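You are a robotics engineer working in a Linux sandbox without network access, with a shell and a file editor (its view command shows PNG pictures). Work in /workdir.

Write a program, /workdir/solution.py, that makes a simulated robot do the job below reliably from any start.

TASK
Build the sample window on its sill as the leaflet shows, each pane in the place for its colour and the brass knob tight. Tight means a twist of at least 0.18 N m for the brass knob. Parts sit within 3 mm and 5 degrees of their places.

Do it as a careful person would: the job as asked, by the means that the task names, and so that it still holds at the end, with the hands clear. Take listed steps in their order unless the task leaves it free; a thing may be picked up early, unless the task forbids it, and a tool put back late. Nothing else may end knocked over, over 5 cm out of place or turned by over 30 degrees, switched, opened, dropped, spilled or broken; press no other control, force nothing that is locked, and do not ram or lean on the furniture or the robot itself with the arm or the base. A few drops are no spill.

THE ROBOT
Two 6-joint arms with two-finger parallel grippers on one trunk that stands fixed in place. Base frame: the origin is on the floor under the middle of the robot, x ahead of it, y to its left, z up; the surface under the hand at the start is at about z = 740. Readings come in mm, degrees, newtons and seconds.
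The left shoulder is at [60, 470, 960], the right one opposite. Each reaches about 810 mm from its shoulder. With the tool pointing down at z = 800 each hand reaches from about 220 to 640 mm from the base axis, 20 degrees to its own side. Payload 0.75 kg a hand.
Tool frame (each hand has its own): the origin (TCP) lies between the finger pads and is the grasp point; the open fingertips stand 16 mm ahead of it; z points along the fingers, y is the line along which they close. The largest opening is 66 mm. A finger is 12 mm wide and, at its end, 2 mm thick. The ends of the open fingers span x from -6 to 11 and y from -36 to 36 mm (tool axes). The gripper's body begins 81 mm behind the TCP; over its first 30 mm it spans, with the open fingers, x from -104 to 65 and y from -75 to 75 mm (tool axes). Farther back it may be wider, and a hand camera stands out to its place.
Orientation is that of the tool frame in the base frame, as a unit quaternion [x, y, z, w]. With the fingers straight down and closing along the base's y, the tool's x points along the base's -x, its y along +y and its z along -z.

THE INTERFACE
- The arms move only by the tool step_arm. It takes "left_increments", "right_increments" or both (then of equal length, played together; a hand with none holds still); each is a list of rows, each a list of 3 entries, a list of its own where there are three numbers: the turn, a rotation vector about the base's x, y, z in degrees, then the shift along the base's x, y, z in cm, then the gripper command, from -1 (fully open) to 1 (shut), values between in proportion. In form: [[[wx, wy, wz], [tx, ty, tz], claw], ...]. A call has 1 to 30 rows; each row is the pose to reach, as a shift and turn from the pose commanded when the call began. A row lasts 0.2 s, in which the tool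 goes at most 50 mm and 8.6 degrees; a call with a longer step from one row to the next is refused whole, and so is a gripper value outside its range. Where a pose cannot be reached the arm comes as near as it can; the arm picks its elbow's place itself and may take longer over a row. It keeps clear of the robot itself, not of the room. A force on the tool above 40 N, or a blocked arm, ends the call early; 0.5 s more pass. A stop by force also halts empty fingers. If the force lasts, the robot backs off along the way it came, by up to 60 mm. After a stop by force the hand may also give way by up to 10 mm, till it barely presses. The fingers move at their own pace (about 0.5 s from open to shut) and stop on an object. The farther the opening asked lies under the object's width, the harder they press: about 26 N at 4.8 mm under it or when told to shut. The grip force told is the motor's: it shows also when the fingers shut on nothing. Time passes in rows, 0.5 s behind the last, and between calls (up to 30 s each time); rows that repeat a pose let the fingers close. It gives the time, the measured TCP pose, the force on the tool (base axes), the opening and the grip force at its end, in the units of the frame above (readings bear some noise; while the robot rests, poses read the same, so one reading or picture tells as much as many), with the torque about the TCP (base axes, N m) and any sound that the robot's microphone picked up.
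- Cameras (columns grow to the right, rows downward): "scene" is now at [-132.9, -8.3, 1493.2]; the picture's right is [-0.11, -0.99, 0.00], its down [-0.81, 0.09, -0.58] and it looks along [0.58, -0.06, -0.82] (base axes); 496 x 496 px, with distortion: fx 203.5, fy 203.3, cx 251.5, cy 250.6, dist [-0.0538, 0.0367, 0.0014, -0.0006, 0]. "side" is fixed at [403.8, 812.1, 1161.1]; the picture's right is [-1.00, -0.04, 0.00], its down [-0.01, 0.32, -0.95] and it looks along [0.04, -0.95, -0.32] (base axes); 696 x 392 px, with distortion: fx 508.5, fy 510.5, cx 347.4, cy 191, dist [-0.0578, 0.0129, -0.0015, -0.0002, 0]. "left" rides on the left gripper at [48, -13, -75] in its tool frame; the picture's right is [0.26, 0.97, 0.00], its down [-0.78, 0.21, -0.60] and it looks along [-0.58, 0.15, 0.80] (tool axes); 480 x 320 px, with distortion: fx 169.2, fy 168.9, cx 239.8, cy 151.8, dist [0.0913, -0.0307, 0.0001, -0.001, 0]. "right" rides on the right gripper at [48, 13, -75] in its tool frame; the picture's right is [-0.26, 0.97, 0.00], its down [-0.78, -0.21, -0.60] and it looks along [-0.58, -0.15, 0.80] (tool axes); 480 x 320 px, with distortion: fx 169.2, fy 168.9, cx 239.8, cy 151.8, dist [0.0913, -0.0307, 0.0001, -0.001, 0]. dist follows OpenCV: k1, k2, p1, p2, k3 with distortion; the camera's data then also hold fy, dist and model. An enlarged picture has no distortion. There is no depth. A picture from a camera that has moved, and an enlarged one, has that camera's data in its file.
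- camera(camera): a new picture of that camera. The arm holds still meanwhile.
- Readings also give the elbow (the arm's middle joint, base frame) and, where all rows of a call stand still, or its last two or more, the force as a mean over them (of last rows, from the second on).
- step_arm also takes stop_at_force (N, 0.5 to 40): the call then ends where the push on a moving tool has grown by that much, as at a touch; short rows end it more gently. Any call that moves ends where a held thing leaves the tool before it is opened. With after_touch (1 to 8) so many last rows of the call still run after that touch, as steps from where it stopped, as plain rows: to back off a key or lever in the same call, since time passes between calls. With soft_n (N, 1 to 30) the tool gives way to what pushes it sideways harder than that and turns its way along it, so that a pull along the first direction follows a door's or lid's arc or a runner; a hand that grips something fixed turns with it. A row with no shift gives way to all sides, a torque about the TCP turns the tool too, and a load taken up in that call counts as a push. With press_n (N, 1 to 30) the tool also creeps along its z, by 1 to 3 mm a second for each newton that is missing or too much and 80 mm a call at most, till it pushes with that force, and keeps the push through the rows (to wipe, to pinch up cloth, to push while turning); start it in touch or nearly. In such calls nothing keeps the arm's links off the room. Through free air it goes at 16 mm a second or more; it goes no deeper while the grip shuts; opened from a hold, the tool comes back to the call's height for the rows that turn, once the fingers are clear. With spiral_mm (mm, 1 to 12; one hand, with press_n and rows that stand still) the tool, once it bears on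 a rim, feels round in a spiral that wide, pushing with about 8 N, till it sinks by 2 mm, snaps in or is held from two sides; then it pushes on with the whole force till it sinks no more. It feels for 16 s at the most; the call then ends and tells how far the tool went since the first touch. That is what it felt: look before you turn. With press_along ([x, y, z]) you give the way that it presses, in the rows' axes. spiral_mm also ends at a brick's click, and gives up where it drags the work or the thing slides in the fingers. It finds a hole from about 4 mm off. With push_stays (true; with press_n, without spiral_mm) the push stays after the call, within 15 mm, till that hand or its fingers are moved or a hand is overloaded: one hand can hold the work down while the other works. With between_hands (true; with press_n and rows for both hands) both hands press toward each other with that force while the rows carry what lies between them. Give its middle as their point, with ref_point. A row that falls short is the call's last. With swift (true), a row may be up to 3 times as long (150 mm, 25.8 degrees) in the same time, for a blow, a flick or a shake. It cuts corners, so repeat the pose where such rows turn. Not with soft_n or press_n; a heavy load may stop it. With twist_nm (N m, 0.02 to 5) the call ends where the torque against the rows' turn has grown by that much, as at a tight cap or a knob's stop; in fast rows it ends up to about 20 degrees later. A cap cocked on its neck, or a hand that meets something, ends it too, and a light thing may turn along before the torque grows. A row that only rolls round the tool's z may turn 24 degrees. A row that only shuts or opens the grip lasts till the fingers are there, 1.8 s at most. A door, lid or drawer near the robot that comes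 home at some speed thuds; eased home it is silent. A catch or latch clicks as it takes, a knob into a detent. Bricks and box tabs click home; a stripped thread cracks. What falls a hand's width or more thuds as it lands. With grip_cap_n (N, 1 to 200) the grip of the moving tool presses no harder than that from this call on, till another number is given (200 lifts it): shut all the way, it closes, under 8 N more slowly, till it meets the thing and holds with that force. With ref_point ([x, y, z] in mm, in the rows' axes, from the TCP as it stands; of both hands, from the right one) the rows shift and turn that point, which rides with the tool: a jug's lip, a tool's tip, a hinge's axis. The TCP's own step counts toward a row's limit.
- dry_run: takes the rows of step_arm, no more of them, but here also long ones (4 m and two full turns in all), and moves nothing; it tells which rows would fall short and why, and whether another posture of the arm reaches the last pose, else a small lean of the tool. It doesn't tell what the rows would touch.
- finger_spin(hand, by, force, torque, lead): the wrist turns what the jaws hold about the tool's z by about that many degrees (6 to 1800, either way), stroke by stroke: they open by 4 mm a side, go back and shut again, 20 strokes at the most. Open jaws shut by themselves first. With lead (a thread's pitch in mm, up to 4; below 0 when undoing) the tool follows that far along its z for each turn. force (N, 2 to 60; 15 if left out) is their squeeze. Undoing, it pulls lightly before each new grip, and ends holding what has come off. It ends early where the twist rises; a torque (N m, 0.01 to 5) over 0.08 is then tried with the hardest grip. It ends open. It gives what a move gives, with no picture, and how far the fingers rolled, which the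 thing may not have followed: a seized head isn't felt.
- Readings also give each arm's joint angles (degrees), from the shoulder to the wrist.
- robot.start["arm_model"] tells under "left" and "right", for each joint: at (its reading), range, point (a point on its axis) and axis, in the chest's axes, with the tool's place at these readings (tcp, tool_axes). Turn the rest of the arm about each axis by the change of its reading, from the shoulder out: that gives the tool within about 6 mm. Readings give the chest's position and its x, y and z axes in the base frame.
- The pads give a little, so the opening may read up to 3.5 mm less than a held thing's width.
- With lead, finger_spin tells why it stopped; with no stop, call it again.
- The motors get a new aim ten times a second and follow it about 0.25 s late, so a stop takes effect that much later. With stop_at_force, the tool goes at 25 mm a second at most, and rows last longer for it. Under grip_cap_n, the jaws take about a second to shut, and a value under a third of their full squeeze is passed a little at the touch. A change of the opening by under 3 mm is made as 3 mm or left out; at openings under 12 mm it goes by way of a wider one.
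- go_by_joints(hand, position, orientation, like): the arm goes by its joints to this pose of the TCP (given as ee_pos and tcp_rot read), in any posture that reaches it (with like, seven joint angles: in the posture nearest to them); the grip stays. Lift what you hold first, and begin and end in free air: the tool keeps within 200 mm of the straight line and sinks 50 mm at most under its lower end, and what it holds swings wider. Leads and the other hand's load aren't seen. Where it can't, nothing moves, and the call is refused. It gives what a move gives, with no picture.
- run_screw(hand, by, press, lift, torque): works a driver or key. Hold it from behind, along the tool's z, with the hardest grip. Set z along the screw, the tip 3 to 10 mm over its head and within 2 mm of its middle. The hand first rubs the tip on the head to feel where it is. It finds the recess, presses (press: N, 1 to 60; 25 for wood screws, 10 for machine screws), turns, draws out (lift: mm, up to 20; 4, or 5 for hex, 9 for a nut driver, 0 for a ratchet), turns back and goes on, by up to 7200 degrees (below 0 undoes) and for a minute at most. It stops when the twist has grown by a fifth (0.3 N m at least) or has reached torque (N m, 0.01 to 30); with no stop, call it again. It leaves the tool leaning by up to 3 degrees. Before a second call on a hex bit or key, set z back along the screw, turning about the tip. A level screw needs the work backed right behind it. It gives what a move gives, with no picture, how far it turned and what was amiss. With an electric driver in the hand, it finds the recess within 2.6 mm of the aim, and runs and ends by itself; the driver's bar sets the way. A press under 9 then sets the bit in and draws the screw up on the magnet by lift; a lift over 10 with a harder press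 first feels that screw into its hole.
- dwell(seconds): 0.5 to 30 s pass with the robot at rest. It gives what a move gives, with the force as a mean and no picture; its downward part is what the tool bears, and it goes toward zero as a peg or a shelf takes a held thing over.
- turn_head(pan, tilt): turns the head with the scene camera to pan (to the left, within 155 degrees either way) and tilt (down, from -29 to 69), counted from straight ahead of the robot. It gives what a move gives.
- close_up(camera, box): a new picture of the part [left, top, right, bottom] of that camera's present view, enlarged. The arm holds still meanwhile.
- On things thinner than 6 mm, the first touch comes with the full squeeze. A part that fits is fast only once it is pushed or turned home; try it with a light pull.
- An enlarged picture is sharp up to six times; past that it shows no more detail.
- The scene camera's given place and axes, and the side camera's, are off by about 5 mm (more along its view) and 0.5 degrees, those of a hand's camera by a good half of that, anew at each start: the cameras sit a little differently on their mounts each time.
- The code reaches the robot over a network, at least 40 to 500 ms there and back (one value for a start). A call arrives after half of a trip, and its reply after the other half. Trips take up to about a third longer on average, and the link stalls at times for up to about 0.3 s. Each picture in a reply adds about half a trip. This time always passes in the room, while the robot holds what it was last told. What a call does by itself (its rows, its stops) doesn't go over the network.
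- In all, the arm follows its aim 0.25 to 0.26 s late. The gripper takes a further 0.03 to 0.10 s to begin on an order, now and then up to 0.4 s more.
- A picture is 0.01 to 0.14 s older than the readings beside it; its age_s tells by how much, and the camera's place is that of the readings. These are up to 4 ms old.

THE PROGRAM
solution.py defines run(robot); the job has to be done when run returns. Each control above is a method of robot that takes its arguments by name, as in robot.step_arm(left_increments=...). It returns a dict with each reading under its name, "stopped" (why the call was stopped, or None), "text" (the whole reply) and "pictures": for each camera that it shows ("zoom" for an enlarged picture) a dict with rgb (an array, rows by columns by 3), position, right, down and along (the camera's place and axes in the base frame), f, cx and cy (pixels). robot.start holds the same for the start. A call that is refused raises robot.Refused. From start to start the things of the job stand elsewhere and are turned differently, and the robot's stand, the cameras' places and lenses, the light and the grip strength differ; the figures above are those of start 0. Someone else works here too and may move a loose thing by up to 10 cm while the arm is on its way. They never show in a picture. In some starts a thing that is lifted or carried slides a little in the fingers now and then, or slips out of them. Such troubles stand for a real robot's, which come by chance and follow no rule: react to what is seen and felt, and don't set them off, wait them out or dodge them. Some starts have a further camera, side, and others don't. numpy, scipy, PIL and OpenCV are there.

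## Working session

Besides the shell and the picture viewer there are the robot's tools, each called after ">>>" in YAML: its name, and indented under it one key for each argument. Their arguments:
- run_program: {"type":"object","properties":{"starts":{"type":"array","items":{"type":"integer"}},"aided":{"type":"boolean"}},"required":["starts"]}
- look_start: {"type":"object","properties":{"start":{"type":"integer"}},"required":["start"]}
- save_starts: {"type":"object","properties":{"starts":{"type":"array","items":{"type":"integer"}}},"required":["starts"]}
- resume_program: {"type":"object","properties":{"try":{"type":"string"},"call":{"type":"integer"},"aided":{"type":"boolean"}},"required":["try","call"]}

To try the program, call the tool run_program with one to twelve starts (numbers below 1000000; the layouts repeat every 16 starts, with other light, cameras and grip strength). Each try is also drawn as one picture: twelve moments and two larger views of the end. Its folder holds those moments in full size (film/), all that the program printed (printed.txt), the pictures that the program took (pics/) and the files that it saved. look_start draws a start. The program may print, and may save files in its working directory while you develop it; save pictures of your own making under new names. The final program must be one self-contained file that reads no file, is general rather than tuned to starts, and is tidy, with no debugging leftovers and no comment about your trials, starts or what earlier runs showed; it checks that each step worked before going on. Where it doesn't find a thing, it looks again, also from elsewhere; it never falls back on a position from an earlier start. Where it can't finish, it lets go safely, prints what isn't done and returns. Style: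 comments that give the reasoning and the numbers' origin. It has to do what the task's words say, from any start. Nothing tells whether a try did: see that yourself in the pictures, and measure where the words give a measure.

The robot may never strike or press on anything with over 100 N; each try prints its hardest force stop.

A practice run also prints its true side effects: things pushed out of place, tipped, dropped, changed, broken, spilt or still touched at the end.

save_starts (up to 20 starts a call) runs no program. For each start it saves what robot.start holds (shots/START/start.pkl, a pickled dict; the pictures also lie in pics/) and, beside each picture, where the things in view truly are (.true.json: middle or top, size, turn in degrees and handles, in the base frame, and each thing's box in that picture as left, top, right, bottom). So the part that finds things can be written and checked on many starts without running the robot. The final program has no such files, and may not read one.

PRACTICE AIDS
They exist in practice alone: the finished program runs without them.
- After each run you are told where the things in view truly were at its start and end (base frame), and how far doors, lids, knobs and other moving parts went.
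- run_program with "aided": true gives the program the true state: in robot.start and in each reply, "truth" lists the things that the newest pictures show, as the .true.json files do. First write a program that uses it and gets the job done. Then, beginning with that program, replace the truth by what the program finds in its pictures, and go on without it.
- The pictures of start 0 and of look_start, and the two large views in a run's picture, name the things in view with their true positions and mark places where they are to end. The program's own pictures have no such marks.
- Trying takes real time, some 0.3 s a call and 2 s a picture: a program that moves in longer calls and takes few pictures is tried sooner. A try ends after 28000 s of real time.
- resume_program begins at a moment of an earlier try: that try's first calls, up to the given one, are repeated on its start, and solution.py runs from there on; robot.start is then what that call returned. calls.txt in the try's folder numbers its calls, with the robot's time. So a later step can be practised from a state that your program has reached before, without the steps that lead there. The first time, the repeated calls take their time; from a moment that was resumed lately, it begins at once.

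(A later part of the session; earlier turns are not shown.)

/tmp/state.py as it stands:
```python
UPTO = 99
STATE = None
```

```bash
cd /workdir && ls && ls dev src runs | head -150 && wc -l src/*.py && cat dev/mk.sh dev/build.sh dev/t_a.py
```

```text
__pycache__
dev
pics
runs
shots
solution.py
src
start0
dev:
arm0.py
bench.py
bfit.py
build.sh
bundle.py
calls.py
devtools.py
ed.py
findtest.py
fitsurv.py
geo.py
kin.py
knob.py
layouts.py
lib.py
locktest.py
looks.py
mk.sh
mkbench.py
mont.py
off.py
p.sh
pics.py
plantest.py
resets.py
seatstats.py
shares.py
src_027
src_029
surv.py
t_a.py
t_b.py
t_c.py
t_d.py
t_j.py
t_k.py
t_k2.py
t_k3.py
t_k4.py
t_survey.py
tr.py
v.sh
vis0.py
x0.py

runs:
002_start0
002_start1
003_start0
004_start0
005_start0
006_start0
007_start16
007_start17
008_start18
008_start19
008_start20
008_start21
008_start22
008_start23
008_start24
009_start25
009_start26
009_start27
009_start28
009_start29
009_start30
009_start31
010_start0
011_start0
012_start0
013_start0
014_start0
015_start0
016_start0
017_start0
018_start0
019_start0
020_start0
021_start0
022_start0
023_start0
024_start0
025_start32
025_start33
025_start34
025_start35
026_start34
027_start36
027_start37
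027_start38
027_start39
027_start40
027_start41
027_start42
027_start43
028_start42
029_start44
029_start45
029_start46
029_start47
029_start48
029_start49
029_start50
029_start51
029_start56
029_start57
029_start58
029_start59

src:
a_base.py
b_shapes.py
c_edges.py
d_world.py
e_rig.py
f_find.py
g_plan.py
h_job.py
z_run.py
   150 src/a_base.py
   139 src/b_shapes.py
   183 src/c_edges.py
   202 src/d_world.py
   205 src/e_rig.py
   353 src/f_find.py
   473 src/g_plan.py
   558 src/h_job.py
    14 src/z_run.py
  2277 total
#!/bin/bash
# usage: mk.sh tail upto [state.pkl]
cd /workdir; python3 - "$2" "$3" > /tmp/state.py <<'P'
import sys,zlib,base64,pickle
print('UPTO =',sys.argv[1])
if sys.argv[2]:
    b=open(sys.argv[2],'rb').read(); print('STATE =',repr(base64.b64encode(zlib.compress(b)).decode())); print('call',pickle.loads(b)['call'],file=sys.stderr)
else: print('STATE = None')
P
dev/build.sh dev/devtools.py dev/layouts.py /tmp/state.py $1
#!/bin/bash
# usage: build.sh tail-file...
cd /workdir; cat src/[a-y]_*.py "$@" > solution.py; python3 -m py_compile solution.py && wc -l solution.py

import traceback
def run(robot):
    tap = Tap(robot); TAP[0] = tap
    try:
        if STATE: job = load_state(tap, STATE)
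        else:
            job = Job(tap); job.at = 0
        if 'prepare' in globals(): prepare(job)
        for k, (needed, *step) in enumerate(job.steps()):
            if k < job.at: continue
            if k >= UPTO: break
            job.at = k; save_state(job, tap, '%02d' % k)
            try: job.attempt(*step)
            except Setback as e:
                print('GAVE UP', e)
                if needed: break
        save_state(job, tap, 'end')
        if UPTO > 18: job.clear_up(); print('UNDONE', job.undone())
    except Exception: traceback.print_exc(file=__import__('sys').stdout)
    dump(tap); print('\n' * 3000)
```

```bash
cd /workdir && cat src/a_base.py src/b_shapes.py src/c_edges.py
```

```text
"""Builds the sample window: posts, lower panes, bars, upper panes, head rail, knob.

The parts fit within about half a millimetre, but the arms are soft and lie degrees away from
their readings. So one filter estimates the errors of arms and cameras together with the pose of
every part, from the parts' edges in close-ups, and each move is aimed through that estimate.
Lengths are mm and angles radians unless a name or comment says degrees.
"""
import contextlib
import functools
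import itertools

import cv2
import numpy as np
from scipy import ndimage
from scipy.spatial import ConvexHull
from scipy.spatial.transform import Rotation

# ---------------------------------------------------------------- rigid motions

DEG = np.pi / 180


def norm(v, axis=None):
    return np.linalg.norm(v, axis=axis)


def unit(v):
    return np.asarray(v, float) / norm(v)


def frame(place=(0, 0, 0), axes=None):
    pose = np.eye(4)
    pose[:3, 3] = place
    if axes is not None:
        pose[:3, :3] = axes
    return pose


def turn(axis, angle):
    pose = np.eye(4)
    i, j = {'x': (1, 2), 'y': (2, 0), 'z': (0, 1)}[axis]
    pose[i, i] = pose[j, j] = np.cos(angle)
    pose[j, i] = np.sin(angle)
    pose[i, j] = -pose[j, i]
    return pose


def turns(axis, *degrees):
    return [turn(axis, angle * DEG) for angle in degrees]


ROUND = turns('z', *range(0, 360, 15))


def inv(pose):
    return frame(-pose[:3, :3].T @ pose[:3, 3], pose[:3, :3].T)


def apply(pose, points):
    return np.asarray(points, float) @ pose[:3, :3].T + pose[:3, 3]


def raised(pose, height):
    return frame((0, 0, height)) @ pose


def backed(pose, distance):
    return pose @ frame((0, 0, -distance))


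def nudge(step):
    """The pose for a shift and a rotation vector."""
    return frame(step[:3], cv2.Rodrigues(np.array(step[3:], float))[0])


def gap(a, b):
    """Shift and rotation vector from pose a to pose b, in a's axes."""
    d = inv(a) @ b
    return np.r_[d[:3, 3], Rotation.from_matrix(d[:3, :3]).as_rotvec()]


def adjoint(pose):
    """Maps a small motion in the pose's own axes to the same motion about the base origin."""
    out = np.zeros((6, 6))
    out[:3, :3] = out[3:, 3:] = pose[:3, :3]
    out[:3, 3:] = np.cross(pose[:3, 3], pose[:3, :3].T).T
    return out


def spread(shift, degrees):
    """Six standard deviations from a shift and an angle, each one number or three."""
    return np.r_[np.ones(3) * shift, np.ones(3) * degrees * DEG]


# ---------------------------------------------------------------- the arms' kinematics

# Link lengths and ranges are those of robot.start["arm_model"], whose third joint is fixed. The
# elbow's and the wrist's ranges end here 7 or 8 degrees before they are straight.
SIDES = {'left': 1, 'right': -1}
OTHER = {'left': 'right', 'right': 'left'}
UPPER_ARM, FOREARM, HAND = (59.55, 0, 300), 300, 199.74
LOWEST = np.radians([-175, -104, 18, -175, 8, -175])
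HIGHEST = np.radians([175, 70, 178, 175, 126, 175])
JOINT_AXES = 'zyyzyz'
JOINT_STEPS = [frame(p) for p in ((0, 0, 0), (0, 0, 0), UPPER_ARM, (0, 0, FOREARM), (0, 0, 0), (0, 0, 0))]
TOOL_STEP = frame((0, 0, HAND))


def shoulder(hand):
    return np.array([60, 470 * SIDES[hand], 960.])


def chain(hand, q):
    """The frames behind each of the six joints, then the tool's."""
    pose, frames = frame(shoulder(hand)), []
    for step, axis, angle in zip(JOINT_STEPS, JOINT_AXES, q):
        pose = pose @ step @ turn(axis, angle)
        frames.append(pose)
    return frames + [pose @ TOOL_STEP]


def forward(hand, q):
    return chain(hand, q)[-1]


def inverse(hand, pose):
    """Joint angles (elbow up, wrist not flipped) for a tool pose or many; NaN where too far."""
    x, y, z = (pose[..., :3, 3] - HAND * pose[..., :3, 2] - shoulder(hand)).T
    upper, skew = norm(UPPER_ARM), np.arctan2(UPPER_ARM[0], UPPER_ARM[2])
    cosine = (x * x + y * y + z * z - upper ** 2 - FOREARM ** 2) / (2 * upper * FOREARM)
    bend, waist = np.arccos(np.where(np.abs(cosine) <= 1, cosine, np.nan)), np.arctan2(y, x)
    slope = np.arctan2(np.hypot(x, y), z) + bend - np.arctan2(FOREARM * np.sin(bend), upper + FOREARM * cosine)
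    # The tool's axes along the base's, then along the forearm's, which slopes that far from upright.
    x, y, z = pose[..., 0, :3].T, pose[..., 1, :3].T, pose[..., 2, :3].T
    x, y = np.cos(waist) * x + np.sin(waist) * y, np.cos(waist) * y - np.sin(waist) * x
    x, z = np.cos(slope) * x - np.sin(slope) * z, np.sin(slope) * x + np.cos(slope) * z
    return np.array([waist, slope - bend - skew, bend + skew, np.arctan2(y[2], x[2]),
                     np.arccos(np.clip(z[2], -1, 1)), np.arctan2(z[1], -z[0])]).T


def joint_room(q):
    """Angle left to the nearest end of a range, the stretched elbow or the straight wrist."""
    return np.nan_to_num(np.minimum(q - LOWEST, HIGHEST - q).min(-1), nan=-1)


def pointing(place, heading, tilt):
    """A tool pose that leans by tilt from straight down toward the heading."""
    return frame(place) @ turn('z', heading) @ turn('y', np.pi - tilt)


# ---------------------------------------------------------------- shapes

TABLE = 740
# Rough colours under even light; only the steps between neighbouring colours are compared.
COLOURS = {'table': (105, 103, 105), 'wood': (160, 110, 68), 'white': (215, 207, 203),
           'dark': (42, 42, 45), 'hole': (70, 45, 28), 'brass': (190, 150, 60),
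           'robot': (45, 43, 43), 'finger': (40, 38, 38), 'unknown': (120, 115, 105),
           'bronze': (120, 65, 40), 'green': (50, 140, 70), 'frosted': (205, 200, 205),
           'blue': (50, 85, 180), 'red': (180, 48, 50)}
OPACITY = {'bronze': .5, 'green': .5, 'frosted': .75, 'blue': .55}


class Solid:
    """A convex piece of one material, with its face planes and edges."""

    def __init__(self, corners, stuff):
        self.corners, self.stuff = np.array(corners, float), stuff
        hull = ConvexHull(self.corners)
        _, first = np.unique(np.round(hull.equations, 4) + 0., axis=0, return_index=True)
        self.planes = hull.equations[np.sort(first)]
        on = (np.abs(self.corners @ self.planes[:, :3].T + self.planes[:, 3]) < 1e-3).astype(int)
        self.edges = np.argwhere(np.triu(on @ on.T >= 2, 1))
        low, high = self.corners.min(0), self.corners.max(0)
        self.middle, self.half = (low + high) / 2, (high - low) / 2


def box(xs, ys, zs, stuff):
    return Solid(list(itertools.product(xs, ys, zs)), stuff)


def loft(sections, stuff):
    """A solid through rectangles, each given as (x range, y range, z)."""
    return Solid([(x, y, z) for xs, ys, z in sections for x in xs for y in ys], stuff)


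def lathe(x, profile, stuff, sides=16):
    """A round solid about the vertical through x, from (radius, z) pairs."""
    mean = 2 / (1 + np.cos(np.pi / sides))
    return Solid([(x + mean * r * np.cos(a), mean * r * np.sin(a), z)
                  for r, z in profile for a in np.arange(sides) * 2 * np.pi / sides], stuff)


def pm(size, middle=0):
    return middle - size, middle + size


# The parts' sizes were measured in close-ups. In every part x runs along the window's width,
# y through it and z up; a post's origin is its shoulder, the sill's and the blocks' their top.
PITCH, POST, TENON, GROOVE = 124, 147, 22, 3.15
DOWEL, STUD = 14, 30


def post(core, top):
    return [box(pm(13), (GROOVE, 12), (0, POST), 'white'), box(pm(13), (-12, -GROOVE), (0, POST), 'white'),
            box(core, pm(GROOVE), (0, POST), 'white'), top,
            loft([(pm(6), pm(7.5), 0), (pm(6), pm(7.5), 2 - TENON), (pm(4), pm(5.5), -TENON)], 'wood')]


SHAPES = {
    'sill': [box(pm(170), pm(50), (-30, -27), 'dark'), box(pm(165), pm(45), (-27, 0), 'wood'),
             box(pm(PITCH), pm(GROOVE), (-1, .02), 'hole')]
    + [box(pm(6.5, x), pm(8), (-1, .02), 'hole') for x in (-PITCH, 0, PITCH)],
    'post block': [box(pm(40), pm(105), (-28, 0), 'wood')],
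    'pane block': [box(pm(65), pm(100), (-20, 0), 'wood')]
    + [box(pm(58), pm(3, y), (-1, .02), 'hole') for y in (-75, -25, 25, 75)],
    'stile': post((-13, 6), lathe(0, [(4, POST), (4, POST + DOWEL - 2.7), (2.3, POST + DOWEL)], 'wood')),
    'mullion': post(pm(6), lathe(0, [(3, POST), (3, POST + STUD)], 'brass')),
    'bar': [box(pm(48.3), (3, 10), pm(8), 'white'), box(pm(48.3), (-10, -3), pm(8), 'white'),
            box(pm(48.3), pm(3), pm(4.5), 'white'),
            box((48.3, 55.5), pm(2.5), pm(4.5), 'wood'), box((-55.5, -48.3), pm(2.5), pm(4.5), 'wood')],
    'rail': [box(pm(145), pm(14), pm(9), 'white')]
    + [lathe(x, [(r, 8), (r, 9.02)], 'hole', 8) for x, r in ((-PITCH, 4.45), (0, 3.6), (PITCH, 4.45))],
    'knob': [lathe(0, [(9.8, 0), (9.8, 3.7), (8.6, 4.9)], 'brass'), lathe(0, [(3.3, -.02), (3.3, 1)], 'dark', 8),
             lathe(0, [(7, 6), (13.9, 9.2), (13.9, 20.4), (10.5, 23.2)], 'brass')],
    'level': [box(pm(225), pm(11), (0, 52), 'red')],
    'leaflet': [loft([(pm(210), pm(96), 0), (pm(210), (73, 77), 245)], 'white')],
}
for tint in OPACITY:
    SHAPES[tint] = [loft([(pm(53), pm(2.5), -36), (pm(55.5), pm(2.5), -33.5),
                          (pm(55.5), pm(2.5), 33.5), (pm(53), pm(2.5), 36)], tint)]
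TABLE_TOP = box((165, 1000), pm(750), (700, TABLE), 'table')
DECK = box((-300, 157), pm(700), (700, 883), 'robot')

# The gripper in its tool frame, measured in pictures of it; a finger's y counts from its pad.
FINGER_TIP = [((-4.2, 5.85), (-.3, 1.1), 16), ((-18.5, 14), (3.6, 19.4), -25)]
FINGER_ROOT = [((-20, 15), (3.6, 20), -25), ((-28, 26), (4, 26), -36), ((-26, 22), (5, 27), -48),
               ((-20, 20), (7, 27), -72)]
FINGER_BOXES = [((-6, 7), (0, 3.5), (11, 16)), ((-8.5, 8.5), (0, 6.5), (4, 11)), ((-12, 10.5), (0, 11), (-6, 4)),
                ((-16, 13), (2, 16), (-16, -6)), ((-20, 16), (3, 20), (-26, -16)), ((-24, 20), (4, 23), (-30, -26)),
                ((-27, 24), (4, 25), (-34, -30)), ((-28, 26), (4, 27), (-48, -34)), ((-21, 21), (6, 27), (-72, -48))]
HAND_BODY = [box((-35, 28), pm(76), (-95, -69), 'robot'), box((-40, 25), pm(26), (-135, -95), 'robot'),
             box(pm(35), pm(35), (-225, -135), 'robot'), box((-112, -35), pm(26), (-137, -87), 'robot')]
LENS_BOX = {hand: box((25, 68), pm(16, -15 * side), (-98, -70), 'robot') for hand, side in SIDES.items()}
ARM_LINKS = {1: box((-30, 80), pm(32), (0, 320), 'robot'), 2: box(pm(32), pm(32), (-30, FOREARM), 'robot')}
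FINGER_SOLIDS = [loft(FINGER_TIP, 'finger'), loft(FINGER_ROOT, 'robot')]
FINGER_BLOCKS = [box(*b, 'robot') for b in FINGER_BOXES]


def fingers(tool, opening, solids):
    """(pose, solid) of both fingers; the second is the mirror image of the first."""
    pad = frame((0, opening / 2, 0))
    return [(pose, s) for pose in (tool @ pad, tool @ np.diag([1., -1, 1, 1]) @ pad) for s in solids]


class Boxes:
    """Oriented boxes, for clearance tests."""

    def __init__(self, middle, axes, half):
        self.middle, self.axes, self.half = middle, axes, half

    @classmethod
    def of(cls, pieces):
        pieces = [(pose, s) for pose, s in pieces if s.stuff != 'hole']
        return cls(np.array([apply(pose, s.middle) for pose, s in pieces]).reshape(-1, 3),
                   np.array([pose[:3, :3] for pose, _ in pieces]).reshape(-1, 3, 3),
                   np.array([s.half for _, s in pieces]).reshape(-1, 3))

    def at(self, pose):
        return Boxes(apply(pose, self.middle), pose[:3, :3] @ self.axes, self.half)

    def __add__(self, other):
        return Boxes(*(np.concatenate([getattr(self, k), getattr(other, k)]) for k in ('middle', 'axes', 'half')))

    def clearance(self, other, enough=40):
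        """A lower bound of the distance (separating axes), negative if they overlap."""
        offset = other.middle[None] - self.middle[:, None]
        outside = np.abs(np.einsum('abi,bij->abj', offset, other.axes)) - other.half
        i, j = np.nonzero(norm(np.maximum(outside, 0), 2) - norm(self.half, 1)[:, None] < enough)
        if not len(i):
            return enough
        a, b = self.axes[i].transpose(0, 2, 1), other.axes[j].transpose(0, 2, 1)
        u, v = a[:, :, None], b[:, None]
        across = (u[..., [1, 2, 0]] * v[..., [2, 0, 1]] - u[..., [2, 0, 1]] * v[..., [1, 2, 0]]).reshape(-1, 9, 3)
        ways = np.concatenate([a, b, across / np.maximum(norm(across, 2), 1e-3)[..., None]], 1)
        apart = (np.abs(ways @ offset[i, j][..., None]) - np.abs(ways @ self.axes[i]) @ self.half[i][..., None]
                 - np.abs(ways @ other.axes[j]) @ other.half[j][..., None])
        return min(enough, apart.max(1).min())


# ---------------------------------------------------------------- edges in pictures

def camera_pose(picture):
    axes = np.array([picture['right'], picture['down'], picture['along']]).T
    return frame(picture['position'], Rotation.from_matrix(axes).as_matrix())


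def project(picture, camera, points):
    seen = apply(inv(camera), points)
    return seen[..., :2] / np.maximum(seen[..., 2:], 1e-3) * picture['f'] + [picture['cx'], picture['cy']]


def rays(picture, camera, pixels):
    flat = (pixels - [picture['cx'], picture['cy']]) / picture['f']
    ways = np.c_[flat, np.ones(len(flat))] @ camera[:3, :3].T
    return ways / norm(ways, 1)[:, None]


def cast(scene, eye, ways):
    """Traces rays through (name, pose, solid) pieces.

    Gives depth, piece and normal of the first hit, the colour seen, and the first opaque piece.
    """
    count = len(ways)
    depth, piece, normal = np.full((2, count), np.inf), np.full((2, count), -1), np.zeros((2, count, 3))
    for k, (_, pose, solid) in enumerate(scene):
        centre = apply(pose, solid.middle) - eye
        near = np.flatnonzero(centre @ centre - (ways @ centre) ** 2 < solid.half @ solid.half)
        if not len(near):
            continue
        faces = solid.planes[:, :3] @ pose[:3, :3].T
        slant = ways[near] @ faces.T
        slant[np.abs(slant) < 1e-12] = 1e-12
        along = -(solid.planes[:, 3] + faces @ (eye - pose[:3, 3])) / slant
        entries = np.where(slant < 0, along, -np.inf)
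        entry, layer = entries.max(1), int(solid.stuff in OPACITY)
        hit = (entry < np.where(slant > 0, along, np.inf).min(1)) & (entry > 0) & (entry < depth[layer, near])
        i = near[hit]
        depth[layer, i], piece[layer, i], normal[layer, i] = entry[hit], k, faces[entries.argmax(1)[hit]]
    glass = depth[1] < depth[0]
    colours = np.array([COLOURS[s.stuff] for _, _, s in scene] + [COLOURS['unknown']], float)
    cover = (np.array([OPACITY.get(s.stuff, 1) for _, _, s in scene] + [0])[piece[1]] * glass)[:, None]
    colour = colours[piece[0]] * (.74 + .26 * normal[0, :, 2:]) * (1 - cover) + .85 * cover * colours[piece[1]]
    first = glass.astype(int), np.arange(count)
    return depth[first], piece[first], normal[first], colour, piece[0]


def edge_points(picture, camera, scene, names, spacing=7):
    """Points on the named things' edges, spacing pixels apart: place, direction, piece, edge."""
    size, found = np.array(picture['rgb'].shape[1::-1]), [np.zeros((0, 8))]
    for k, (name, pose, solid) in enumerate(scene):
        if name not in names:
            continue
        corners = apply(pose, solid.corners)
        depth, pixels = apply(inv(camera), corners)[:, 2], project(picture, camera, corners)
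        if depth.max() < 10 or depth.min() > 10 and ((pixels.max(0) < 0) | (pixels.min(0) > size)).any():
            continue
        for e, (a, b) in enumerate(solid.edges):
            length = norm(pixels[a] - pixels[b])
            if length < 2.5:
                continue
            n = int(np.clip(length / spacing, 1, 300))
            t = (np.arange(n) + .5) / n
            if min(depth[a], depth[b]) > 10:
                t = t * depth[a] / (t * depth[a] + (1 - t) * depth[b])
            line = corners[b] - corners[a]
            found.append(np.c_[corners[a] + t[:, None] * line, np.tile([*unit(line), k, e], (n, 1))])
    found = np.vstack(found)
    pixels = project(picture, camera, found[:, :3])
    ahead = apply(inv(camera), found[:, :3])[:, 2] > 15
    return found[ahead & (pixels > 5).all(1) & (pixels < size - 6).all(1)]


def visible_edges(picture, camera, scene, names):
    """Those edge points that should show, with their pixel, normal and expected colour step."""
    found = edge_points(picture, camera, scene, names)
    points, own, eye = found[:, :3], found[:, 6].astype(int), camera[:3, 3]
    pixels = project(picture, camera, points)
    along = project(picture, camera, points + .1 * found[:, 3:6]) - pixels
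    across = along[:, ::-1] * [1, -1] / (norm(along, 1)[:, None] + 1e-12)
    # Four rays across each point tell what lies on both sides, and whether that is wide enough.
    probes = np.vstack([pixels + k * across for k in (-2.5, -.3, .3, 2.5)])
    depth, piece, normal, colour, behind = (a.reshape(4, len(points), *a.shape[1:])
                                            for a in cast(scene, eye, rays(picture, camera, probes)))
    distance = norm(points - eye, 1)
    close = .5 + 6 * distance / picture['f']
    labels = {}
    surface = np.array([labels.setdefault((n, s.stuff), len(labels)) for n, _, s in scene] + [-1])[piece]
    stuffs = np.array([s.stuff for _, _, s in scene] + ['unknown'])
    facing = (normal[:-1] * normal[1:]).sum(2)
    same = surface[1] == surface[2]
    jump = np.abs(np.minimum(depth[1], 1e5) - np.minimum(depth[2], 1e5)) > 2 * close
    shows = (((piece[1:3] == own) & (np.abs(depth[1:3] - distance) < close)).any(0)
             & (depth[1:3].min(0) > distance - close) & (surface[0] == surface[1]) & (surface[2] == surface[3])
             & (~same | ((facing[1] < .75) | jump) & (facing[0] > .9) & (facing[2] > .9) & (stuffs[own] != 'finger'))
             & ~(stuffs[piece] == 'robot').any(0))
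    edges = dict(point=points, pixel=pixels, across=across, piece=own, line=own * 1000 + found[:, 7],
                 step=np.log(colour[3] / colour[0]), vague=(stuffs[behind] == 'unknown').any(0))
    return {k: v[shows] for k, v in edges.items()}


# Log colour as brightness, red against blue, and green against both.
OPPONENTS = np.array([[1, 1, 1], [1.5, 0, -1.5], [-1, 2, -1]]).T / 3


def edge_matches(picture, edges, doubt, keep=5):
    """The likeliest picture edges across each point (doubt: pixels): offsets and weights."""
    reach = int(np.clip(3 * doubt.max() + 2, 5, 70))
    steps = np.arange(-reach - 3, reach + 4.)
    line = edges['pixel'][:, None] + steps[:, None] * edges['across'][:, None]
    along, image, profile = edges['across'][:, None, ::-1] * [1, -1], picture['rgb'].astype(np.float32), 0
    for k in range(-2, 3):
        at = (line + k * along).astype(np.float32)
        profile += cv2.remap(image, at[..., 0], at[..., 1], cv2.INTER_LINEAR, borderMode=cv2.BORDER_REPLICATE) / 5
    slope = norm(profile[:, 3:-1] - profile[:, 1:-3], 2)
    before, here, after = slope[:, :-2], slope[:, 1:-1], slope[:, 2:]
    offset = steps[3:-3] + .5 * (before - after) / np.minimum(before - 2 * here + after, -1e-6)
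    log = np.log(profile + 6)
    step = (log[:, 5:-1] + log[:, 6:] - log[:, 1:-5] - log[:, :-6]) / 2 @ OPPONENTS
    expected = (edges['step'] @ OPPONENTS)[:, None]
    # Shading changes brightness much more than hue; an unknown background leaves both open.
    width = ([.25, .06, .04] + [.25, .35, .35] * np.abs(expected) + edges['vague'][:, None, None] * [.6, .4, .3])
    contrast = norm(step * [1, 2, 2], 2)
    weight = ((here > before) & (here >= after)) * np.exp(-.5 * (((step - expected) / width) ** 2).sum(2))
    weight *= contrast ** 2 / (contrast ** 2 + .08 ** 2) * here ** 2 / (here ** 2 + 8 ** 2)
    best = np.argsort(-weight * np.exp(-.5 * (steps[3:-3] / (2 * doubt[:, None] + 3)) ** 2), 1)[:, :keep]
    return np.take_along_axis(offset, best, 1), np.take_along_axis(weight, best, 1)


def edge_slopes(picture, camera, edges):
    """How far each point moves across its edge (pixels) per small motion about the base origin."""
    seen, across = apply(inv(camera), edges['point']), edges['across']
    push = np.c_[across, -(across * seen[:, :2]).sum(1) / seen[:, 2]] * picture['f'] / seen[:, 2:] @ camera[:3, :3].T
    return np.c_[push, np.cross(edges['point'], push)]


class EdgeFit:
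    """Robust fit of a state with unit prior to edge points that each have several matches."""
    STRAY = .03  # weight of the guess that none of a point's matches is its edge

    def __init__(self, slopes, offsets, weights, share, noise, prior):
        self.slopes, self.offsets, self.weights = slopes, offsets, weights
        self.share, self.noise, self.prior = share, noise, prior

    def likeness(self, moved, width, rows=slice(None)):
        return self.weights[rows] * np.exp(-.5 * ((moved[..., None] - self.offsets[rows]) / width[:, None]) ** 2)

    def merit(self, moved, width, rows=slice(None)):
        return (self.share[rows] * np.log1p(self.likeness(moved, width, rows).sum(-1) / self.STRAY)).sum(-1)

    def value(self, state):
        return self.merit(self.slopes @ state, 1.5 * self.noise) - .5 * norm(state - self.prior) ** 2

    def settle(self, state, blurs):
        """Reweighted least squares from coarse to fine: state, information, matched share."""
        for blur in blurs:
            width = np.hypot(self.noise, blur)
            trust = self.likeness(self.slopes @ state, width)
            trust /= trust.sum(1, keepdims=True) + self.STRAY
            gain = self.share / width ** 2
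            information = np.eye(len(state)) + (self.slopes.T * gain * trust.sum(1)) @ self.slopes
            state = np.linalg.solve(information, self.prior + self.slopes.T @ (gain * (trust * self.offsets).sum(1)))
        return state, information, trust.sum(1)

    def solve(self, groups, rng):
        """Settles from where it stands, then from random starts within each group of directions."""
        best = self.settle(np.zeros(len(self.prior)), (2, 1.4, 1, .5, 0, 0))
        for ways in groups:
            slopes = self.slopes @ ways
            doubt = norm(slopes, 1)
            rows = rng.permutation(np.flatnonzero(doubt > 1.5))[:250]
            if len(rows) < 5:
                continue
            start, tries = best[0], rng.normal(size=(1200, ways.shape[1])) * rng.uniform(.3, 1.5, (1200, 1))
            merits = self.merit(self.slopes[rows] @ start + tries @ slopes[rows].T,
                                np.hypot(self.noise, .25 * doubt)[rows], rows) - .5 * (tries ** 2).sum(1)
            for k in np.argsort(-merits)[:5]:
                found = self.settle(start + ways @ tries[k], [b * doubt for b in (.25, .18, .12, .07, .04, .02, 0, 0)])
                if self.value(found[0]) > self.value(best[0]):
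                    best = found
        return best
```

```bash
cd /workdir && cat src/d_world.py src/e_rig.py
```

```text
# ---------------------------------------------------------------- the estimate of robot and parts

# Errors of one arm and their size before any picture: its joints' zeros (the wrist's make up most
# of the stated 2 to 6 degrees), their give under gravity, their play (which changes with each
# move), the seat of its fingers and that of its camera.
ARM_ERRORS = {'zero': np.radians([1, .6, .6, 2, 2, 2.5]), 'flex': np.full(6, .4 * DEG), 'play': np.full(6, .07 * DEG),
              'tool': spread(.8, .3), 'mount': spread(2.2, .3)}
PADS = np.array([3, 0, -1.5, 0, -.3 * DEG, 0])  # "the tool" here is the TCP moved to the pads' middle line
PARTS = {'sill': 'sill', 'post block': 'post block', 'pane block': 'pane block', 'mullion': 'mullion',
         'near stile': 'stile', 'far stile': 'stile', 'first bar': 'bar', 'second bar': 'bar',
         'rail': 'rail', 'knob': 'knob', 'leaflet': 'leaflet', 'level': 'level', **{tint: tint for tint in OPACITY}}
STILES, BARS, OBSTACLES = ('far stile', 'near stile'), ('first bar', 'second bar'), {'leaflet', 'level'}
SEEN = .3  # of a part's edges 0.4 to 0.9 match where it is, and under 0.3 where it is not


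@functools.cache
def corners_of(name):
    return np.vstack([s.corners for s in SHAPES[PARTS[name]]])


@functools.cache
def middle_of(name):
    solids = SHAPES[PARTS[name]]
    return np.average([s.middle for s in solids], 0, [s.half.prod() for s in solids])


class World:
    """A Kalman filter over the robot's errors and the parts' poses.

    A part's pose is kept relative to its carrier: the table (None), a hand or another part.
    """

    def __init__(self):
        sizes = {'scene': spread(4, .5)}
        sizes.update({(hand, k): v for hand in SIDES for k, v in ARM_ERRORS.items()})
        self.errors = {key: np.zeros(6) for key in sizes}
        self.errors.update({(hand, 'tool'): PADS.copy() for hand in SIDES})
        sizes.update({name: spread(1, 1) for name in PARTS})
        self.slot = {key: slice(6 * i, 6 * i + 6) for i, key in enumerate(sizes)}
        self.cov = np.diag(np.concatenate(list(sizes.values())) ** 2)
        self.carrier, self.relative, self.free_spots = {}, {}, []
        self.unsure = set()  # fallen parts that have been seen only from afar
        self.joints, self.opening, self.mount, self.scene_camera = {}, {}, {}, None
        self.table = box((330, 680), pm(480), (TABLE - 20, TABLE), 'table')  # within reach; measured later
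        self.rng = np.random.default_rng(0)

    def snapshot(self):
        return {key: getattr(self, key).copy() for key in ('errors', 'cov', 'carrier', 'relative')}

    def restore(self, snapshot):
        vars(self).update({key: value.copy() for key, value in snapshot.items()})

    def bent_chain(self, hand, q):
        """The arm's true frames at these readings, the joints' motions and gravity's levers."""
        frames = chain(hand, q)
        axes = np.array([f[:3, 'xyz'.index(a)] for f, a in zip(frames, JOINT_AXES)])
        pivots = np.array([f[:3, 3] for f in frames[:6]])
        levers = np.cross(axes, backed(frames[6], HAND / 2)[:3, 3] - pivots)[:, 2] / 500
        e = {k: self.errors[hand, k] for k in ARM_ERRORS}
        *frames, tcp = chain(hand, q + e['zero'] + e['play'] + e['flex'] * levers)
        return frames + [tcp @ nudge(e['tool'])], np.c_[np.cross(pivots, axes), axes].T, levers

    def locate(self, name, joints=None):
        """Pose of a hand or part, and its motion about the base origin per change of the state."""
        if name is None:
            return np.eye(4), np.zeros((6, len(self.cov)))
        if name in SIDES:
            frames, motions, levers = self.bent_chain(name, (joints or self.joints)[name])
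            slopes = np.zeros((6, len(self.cov)))
            slopes[:, self.slot[name, 'tool']] = adjoint(frames[6])
            slopes[:, self.slot[name, 'zero']] = slopes[:, self.slot[name, 'play']] = motions
            slopes[:, self.slot[name, 'flex']] = motions * levers
            return frames[6], slopes
        pose, slopes = self.locate(self.carrier[name], joints)
        pose = pose @ self.relative[name]
        slopes[:, self.slot[name]] += adjoint(pose)
        return pose, slopes

    def camera(self, camera, joints=None):
        if camera == 'scene':
            key, (pose, slopes) = 'scene', self.locate(None)
            pose = self.scene_camera
        else:
            key, (pose, slopes) = (camera, 'mount'), self.locate(camera, joints)
            pose = pose @ inv(nudge(self.errors[camera, 'tool'])) @ self.mount[camera]
            slopes[:, self.slot[camera, 'tool']] = 0
        pose = pose @ nudge(self.errors[key])
        slopes[:, self.slot[key]] += adjoint(pose)
        return pose, slopes

    def pose(self, name):
        return self.locate(name)[0]

    def doubt(self, name, against):
        """Standard deviations of a part's pose relative to another, in its own axes."""
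        pose, slopes = self.locate(name)
        slopes = adjoint(inv(pose)) @ (slopes - self.locate(against)[1])
        return np.sqrt(np.diag(slopes @ self.cov @ slopes.T))

    def readings_for(self, hand, pose):
        """The joint readings at which the tool truly has this pose; NaN if it is too far."""
        q = inverse(hand, frame(10 * unit(shoulder(hand) - pose[:3, 3])) @ pose)  # a guess, surer in reach
        for _ in range(5):
            if np.isnan(q).any():
                break
            q = inverse(hand, pose @ inv(self.bent_chain(hand, q)[0][6]) @ forward(hand, q))
        return q

    def put(self, name, carrier, relative, sizes, about=np.eye(4)):
        """Starts a part's estimate afresh."""
        self.carrier[name], self.relative[name] = carrier, relative
        self.cov[self.slot[name]] = self.cov[:, self.slot[name]] = 0
        self.loosen(name, sizes, about)

    def load_of(self, carrier):
        return [name for name, its in self.carrier.items() if its == carrier]

    def forget(self, name):
        for part in self.load_of(name):
            self.forget(part)
        del self.carrier[name], self.relative[name]

    def loosen(self, name, sizes, about=np.eye(4)):
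        """Adds doubt to a part's pose, about and along the axes of a frame in the part."""
        root = adjoint(about) * sizes
        self.cov[self.slot[name], self.slot[name]] += root @ root.T

    def moved(self, hand, q):
        """Takes new joint readings; the farther the arm went, the less is known of its play."""
        if hand in self.joints:
            kept, slot = np.exp(-np.abs(q - self.joints[hand]).max() / (30 * DEG)), self.slot[hand, 'play']
            self.errors[hand, 'play'] *= kept
            self.cov[slot] *= kept
            self.cov[:, slot] *= kept
            self.cov[slot, slot] += np.diag(ARM_ERRORS['play'] ** 2 * (1 - kept ** 2))
        self.joints[hand] = q

    def held(self, hand):
        return next(iter(self.load_of(hand)), None)

    def pieces(self, names, joints=None):
        poses = {name: self.locate(name, joints)[0] for name in names}
        return [(name, pose, s) for name, pose in poses.items() for s in SHAPES[PARTS[name]]]

    def scene(self, picture):
        """All that a picture may show, as (name, pose, solid)."""
        scene = [('table', np.eye(4), self.table), ('deck', np.eye(4), DECK)] + self.pieces(self.carrier, picture['joints'])
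        for hand in SIDES:
            frames = self.bent_chain(hand, picture['joints'][hand])[0]
            own = hand == picture['camera']
            scene += [(hand if own and s.stuff == 'finger' else 'robot', pose, s)
                      for pose, s in fingers(frames[6], picture['opening'][hand], FINGER_SOLIDS)]
            if not own:
                scene += [('robot', frames[6], s) for s in HAND_BODY + [LENS_BOX[hand]]]
                scene += [('robot', frames[k], s) for k, s in ARM_LINKS.items()]
        return scene

    def measure(self, picture, names, root):
        """One picture's edge points as rows of the fit; root spans the present doubt."""
        camera, camera_slopes = self.camera(picture['camera'], picture['joints'])
        scene = self.scene(picture)
        edges = visible_edges(picture, camera, scene, names)
        if not len(edges['point']):
            return None
        owners, push = np.array([name for name, _, _ in scene])[edges['piece']], edge_slopes(picture, camera, edges)
        slopes = -push @ camera_slopes
        for name in set(owners):
            slopes[owners == name] += push[owners == name] @ self.locate(name, picture['joints'])[1]
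        # Points of one line share its error; the shapes themselves are good to some 0.15 mm.
        _, line, count = np.unique(edges['line'], return_inverse=True, return_counts=True)
        noise = np.hypot(.6, np.where(owners == picture['camera'], .6, .15) * norm(push[:, :3], 1))
        return (slopes, *edge_matches(picture, edges, norm(slopes @ root, 1)), count[line] ** -.5, noise, owners)

    def absorb(self, pictures, names=None):
        """Fits the state to the pictures. Gives, per part and its load, the edge points and the share matched."""
        names = set(self.carrier) - OBSTACLES | set(SIDES) if names is None else set(names)
        root = np.linalg.cholesky(self.cov)
        unroot, total, doubt = np.linalg.inv(root), np.zeros(len(root)), root
        groups = [np.linalg.qr((self.camera(c)[1] @ root).T)[0] for c in sorted({p['camera'] for p in pictures})]
        keys = [(hand, 'mount') for hand in SIDES if hand in names] + [name for name in self.carrier if name in names]
        groups += [np.linalg.qr(unroot[:, self.slot[key]])[0] for key in keys]
        for attempt in range(6):
            rows = [r for r in (self.measure(p, names, doubt) for p in pictures) if r]
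            if not rows:
                return {}
            slopes, offsets, weights, share, noise, owners = (np.concatenate(c) for c in zip(*rows))
            fit = EdgeFit(slopes @ root, offsets, weights, share, noise, -total)
            step, information, matched = fit.solve(groups if attempt == 0 else [], self.rng)
            total += step
            change = root @ step
            for key in self.errors:
                self.errors[key] = self.errors[key] + change[self.slot[key]]
            for name in self.relative:
                self.relative[name] = self.relative[name] @ nudge(change[self.slot[name]])
            doubt = root @ np.linalg.cholesky(np.linalg.inv(information))
            if np.percentile(np.abs(fit.slopes @ step), 98) < 1.5:
                break
        self.cov = doubt @ doubt.T
        members = {name: np.isin(owners, [name, *self.load_of(name)]) for name in names}
        return {name: (its.sum(), matched[its].mean()) for name, its in members.items() if its.any()}


# ---------------------------------------------------------------- moving and looking

# Each joint stops this far short of its aim (dry friction), and gravity holds it this far off;
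# both were read from slow sweeps. The sag is learnt further from every free move.
FRICTION = np.radians([.17, 1.25, .38, .22, .3, .1])
SAG = np.radians([0, -1.4, -.4, 0, 0, 0])
# Every row that moves lands off by chance, by this much (standard deviation of repeated moves).
SCATTER = spread(.4, .1)
FULL_OPENING = 66


class Setback(Exception):
    """A step did not work out; the job looks again and takes it anew."""


def between(a, b, share):
    """The pose that share of the way from a to b."""
    return a @ nudge(gap(a, b) * share)


class Rig:
    """The robot's controls, in terms of true poses."""

    def __init__(self, robot):
        self.robot, self.world = robot, World()
        self.aim, self.sag = {}, {hand: SAG.copy() for hand in SIDES}
        self.claw, self.bite = dict.fromkeys(SIDES, -1.), dict.fromkeys(SIDES, 0)
        self.lenses = robot.start['pictures']
        self.read(robot.start)
        for hand in SIDES:
            self.aim[hand] = self.world.joints[hand]
            self.world.mount[hand] = inv(forward(hand, self.aim[hand])) @ camera_pose(self.lenses[hand])
        self.world.scene_camera = camera_pose(self.lenses['scene'])

    def read(self, reply):
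        self.reply = reply
        for hand in SIDES:
            axes = Rotation.from_quat(reply[hand + '_tcp_rot']).as_matrix()
            self.take_pose(hand, frame(reply[hand + '_ee_pos'], axes))
            self.world.opening[hand] = reply[hand + '_grip_width']

    def take_pose(self, hand, pose):
        q = inverse(hand, pose)
        if not np.isnan(q).any():
            self.world.moved(hand, q)

    def play(self, hand, aims):
        """Sends joint aims as rows. False if the robot cut them short."""
        steps = [self.aim[hand]]
        for aim in aims:
            step = gap(forward(hand, steps[-1]), forward(hand, aim))
            count = int(max(norm(step[:3]) / 45, norm(step[3:]) / (7.5 * DEG))) + 1
            steps += list(np.linspace(steps[-1], aim, count + 1)[1:])
        for first in range(1, len(steps), 30):
            start, rows = forward(hand, self.aim[hand]), []
            for aim in steps[first:first + 30]:
                pose = forward(hand, aim)
                swing = Rotation.from_matrix(pose[:3, :3] @ start[:3, :3].T).as_rotvec(degrees=True)
                rows.append([swing.tolist(), ((pose - start)[:3, 3] / 10).tolist(), self.claw[hand]])
            self.read(self.robot.step_arm(**{hand + '_increments': rows}))
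            self.aim[hand] = aim
            cut = self.reply['stopped'] or any(s in self.reply['text'] for s in ('now the measured', 'out of reach'))
            if cut:
                # Rows count from the commanded pose, which a cut leaves unknown; so it is set anew.
                self.aim[hand] = self.world.joints[hand] + self.sag[hand]
                with contextlib.suppress(self.robot.Refused):
                    self.jump(hand, forward(hand, self.aim[hand]))
            for side in SIDES:
                name = self.world.held(side)
                if name and self.claw[side] == 1 and self.world.opening[side] < self.bite[side] - 2.5:
                    self.world.forget(name)
                    raise Setback(f'the {name} slipped out of the {side} hand')
            if cut:
                return False
        return True

    def leads(self, hand, path):
        """The aims for a path of joint readings, each ahead by its friction, and that friction's sign."""
        aims, last, drive = [], self.world.joints[hand], np.zeros(6)
        for q in path:
            drive = np.clip(drive + (q - last) / (.08 * DEG), -1, 1)
            aims.append(q + self.sag[hand] + FRICTION * drive)
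            last = q
        return aims, drive

    def glide(self, hand, path, free=True):
        """Follows joint readings and ends with no joint strained. free: nothing is touched on the way."""
        aims, drive = self.leads(hand, path)
        done = self.play(hand, aims + aims[-1:] * 2 + [path[-1] + self.sag[hand]])
        if done and free:
            self.sag[hand] += .5 * (np.abs(drive) > .9) * np.clip(path[-1] - self.world.joints[hand], -DEG, DEG)
        return done

    def travel(self, hand, corners):
        """Goes through joint readings at up to 30 mm and 6 degrees a row, easing in and out."""
        path = []
        for a, b in zip([self.world.joints[hand]] + corners, corners):
            poses = [forward(hand, q) for q in np.linspace(a, b, 9)]
            steps = np.array([gap(p, q) for p, q in zip(poses, poses[1:])])
            count = int(8 * max(norm(steps[:, :3], 1).max() / 30, norm(steps[:, 3:], 1).max() / (6 * DEG))) + 2
            t = np.arange(1, count + 1) / count
            path += list(a + (b - a) * (t - np.sin(2 * np.pi * t) / (4 * np.pi))[:, None])
        if not self.glide(hand, path):
            raise Setback(f'the {hand} arm was stopped on its way')

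    def slide(self, hand, target, step=8, free=True, start=None):
        """Moves the tool along a straight line to a true pose, step mm a row."""
        start = self.world.pose(hand) if start is None else start
        way = gap(start, target)
        count = int(max(norm(way[:3]) / step, norm(way[3:]) / (step * .4 * DEG))) + 1
        path = [self.world.readings_for(hand, between(start, target, k / count)) for k in range(1, count + 1)]
        if min(map(joint_room, path)) < -2 * DEG:
            raise Setback(f'the {hand} arm cannot reach there')
        return self.glide(hand, path, free)

    def reach(self, hand, target, points, tolerance, step=5):
        """Slides to a pose, and corrects until points of the tool are within tolerance of theirs."""
        for attempt in range(8):
            if not self.slide(hand, target, step):
                break
            miss = apply(self.world.pose(hand), points) - apply(target, points)
            if norm(miss * (1, 1, .6), 1).max() < tolerance * (1 + attempt / 8):
                return
        raise Setback(f'the {hand} hand does not get to its place')

    def swoop(self, hand, target, trim, tips):
        """Rises, then comes down on a pose so that every joint slides in the last row.

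        A row's scatter is a few tenths of a mm only if all joints follow it; with some of them
        stuck it grows to 2 mm. trim: what earlier swoops fell short by. Gives this one's share.
        """
        q, pose = self.world.readings_for(hand, target), target
        scatter = norm([self.world.readings_for(hand, pose @ nudge(d)) - q for d in np.diag(SCATTER)], 0)
        down = q - self.world.readings_for(hand, raised(pose, 1))
        way = np.where(down + scatter * (0, .1, .1, 0, 0, 0) > 0, 1, -1)
        for height in range(4, 20):
            stroke = way * np.maximum(4 * scatter, np.abs(down) * height)
            if (apply(forward(hand, q - stroke), tips) - apply(forward(hand, q), tips))[:, 2].min() > 3:
                break
        aim, slack = q + self.sag[hand] + FRICTION * way + trim, 2 * FRICTION * way
        top = aim - slack - 1.6 * stroke
        self.play(hand, [top, top, top + slack * (0, .5, 0, 0, 0, 0), top + slack * (.5, .9, .5, .5, .5, .5),
                         aim - stroke, aim, aim])
        self.feel(hand)
        return q - self.world.joints[hand]

    def dip(self, hand, depth):
        """One row straight down from a swoop's end, whose joints have no slack left to take up."""
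        q = self.world.joints[hand]
        aim = self.aim[hand] + self.world.readings_for(hand, raised(self.world.pose(hand), -depth)) - q
        self.play(hand, [aim, aim])

    def grip(self, hand, opening, rows=4):
        self.claw[hand], self.bite[hand] = float(np.clip(1 - 2 * opening / FULL_OPENING, -1, 1)), 0
        self.play(hand, [self.aim[hand]] * rows)
        self.bite[hand] = self.world.opening[hand]

    def twist(self, hand, point):
        """The torque (N m) on the tool about the upright through a point, from the last reply."""
        lever = (self.world.pose(hand)[:3, 3] - point) / 1000
        return self.reply[hand + '_moment'][2] + np.cross(lever, self.reply[hand + '_contact_force'])[2]

    def jump(self, hand, pose):
        """Goes by joints to a pose as read; after that the commanded pose is known exactly."""
        q, sign = inverse(hand, pose), -SIDES[hand]
        like = np.insert(np.degrees(q) * [sign, 1, 1, sign, 1, sign], 2, 0)
        self.read(self.robot.go_by_joints(hand=hand, position=pose[:3, 3].tolist(), like=like.tolist(),
                                          orientation=Rotation.from_matrix(pose[:3, :3]).as_quat().tolist()))
        self.aim[hand] = q

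    def pixels(self, camera, points):
        """Where points fall in the camera's own, distorted picture, and which of them it shows."""
        lens = self.lenses[camera]
        seen = apply(inv(self.world.camera(camera)[0]), points)
        flat = seen[:, :2] / np.maximum(seen[:, 2:], 1)
        r2 = np.minimum((flat ** 2).sum(1, keepdims=True), 2.5)
        k1, k2 = lens.get('dist', (0, 0))[:2]
        pixels = flat * (1 + k1 * r2 + k2 * r2 ** 2) * lens['f'] + [lens['cx'], lens['cy']]
        return pixels, (seen[:, 2] > 10) & (pixels > 0).all(1) & (pixels < lens['rgb'].shape[1::-1]).all(1)

    def shoot(self, camera, points=None, margin=0):
        """A close-up of some points and margin mm round them (None if out of view), or of all."""
        size = np.array(self.lenses[camera]['rgb'].shape[1::-1])
        low, high = np.zeros(2), size
        if points is not None:
            shifts = np.vstack([np.zeros(3), np.eye(3), -np.eye(3)]) * margin
            pixels, shown = self.pixels(camera, (np.reshape(points, (-1, 1, 3)) + shifts).reshape(-1, 3))
            if not shown.any():
                return None
            low, high = pixels[shown].min(0), pixels[shown].max(0)
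        span = size * np.clip(((high - low) / size).max(), 1 / 6, 1)  # sharp up to six times
        corner = np.clip((low + high - span) / 2, 0, size - span)
        reply = self.robot.close_up(camera=camera, box=np.round(np.r_[corner, corner + span]).astype(int).tolist())
        picture = dict(reply['pictures']['zoom'], camera=camera)
        if camera in SIDES:
            self.take_pose(camera, camera_pose(picture) @ inv(self.world.mount[camera]))
        return dict(picture, joints=dict(self.world.joints), opening=dict(self.world.opening))

    def feel(self, hand):
        """Reads the hand's pose from a picture, which gives it with less noise than a move does."""
        self.shoot(hand)

    def shots(self, *views):
        """Close-ups, each given as shoot's arguments."""
        return [picture for picture in (self.shoot(*view) for view in views) if picture]
```

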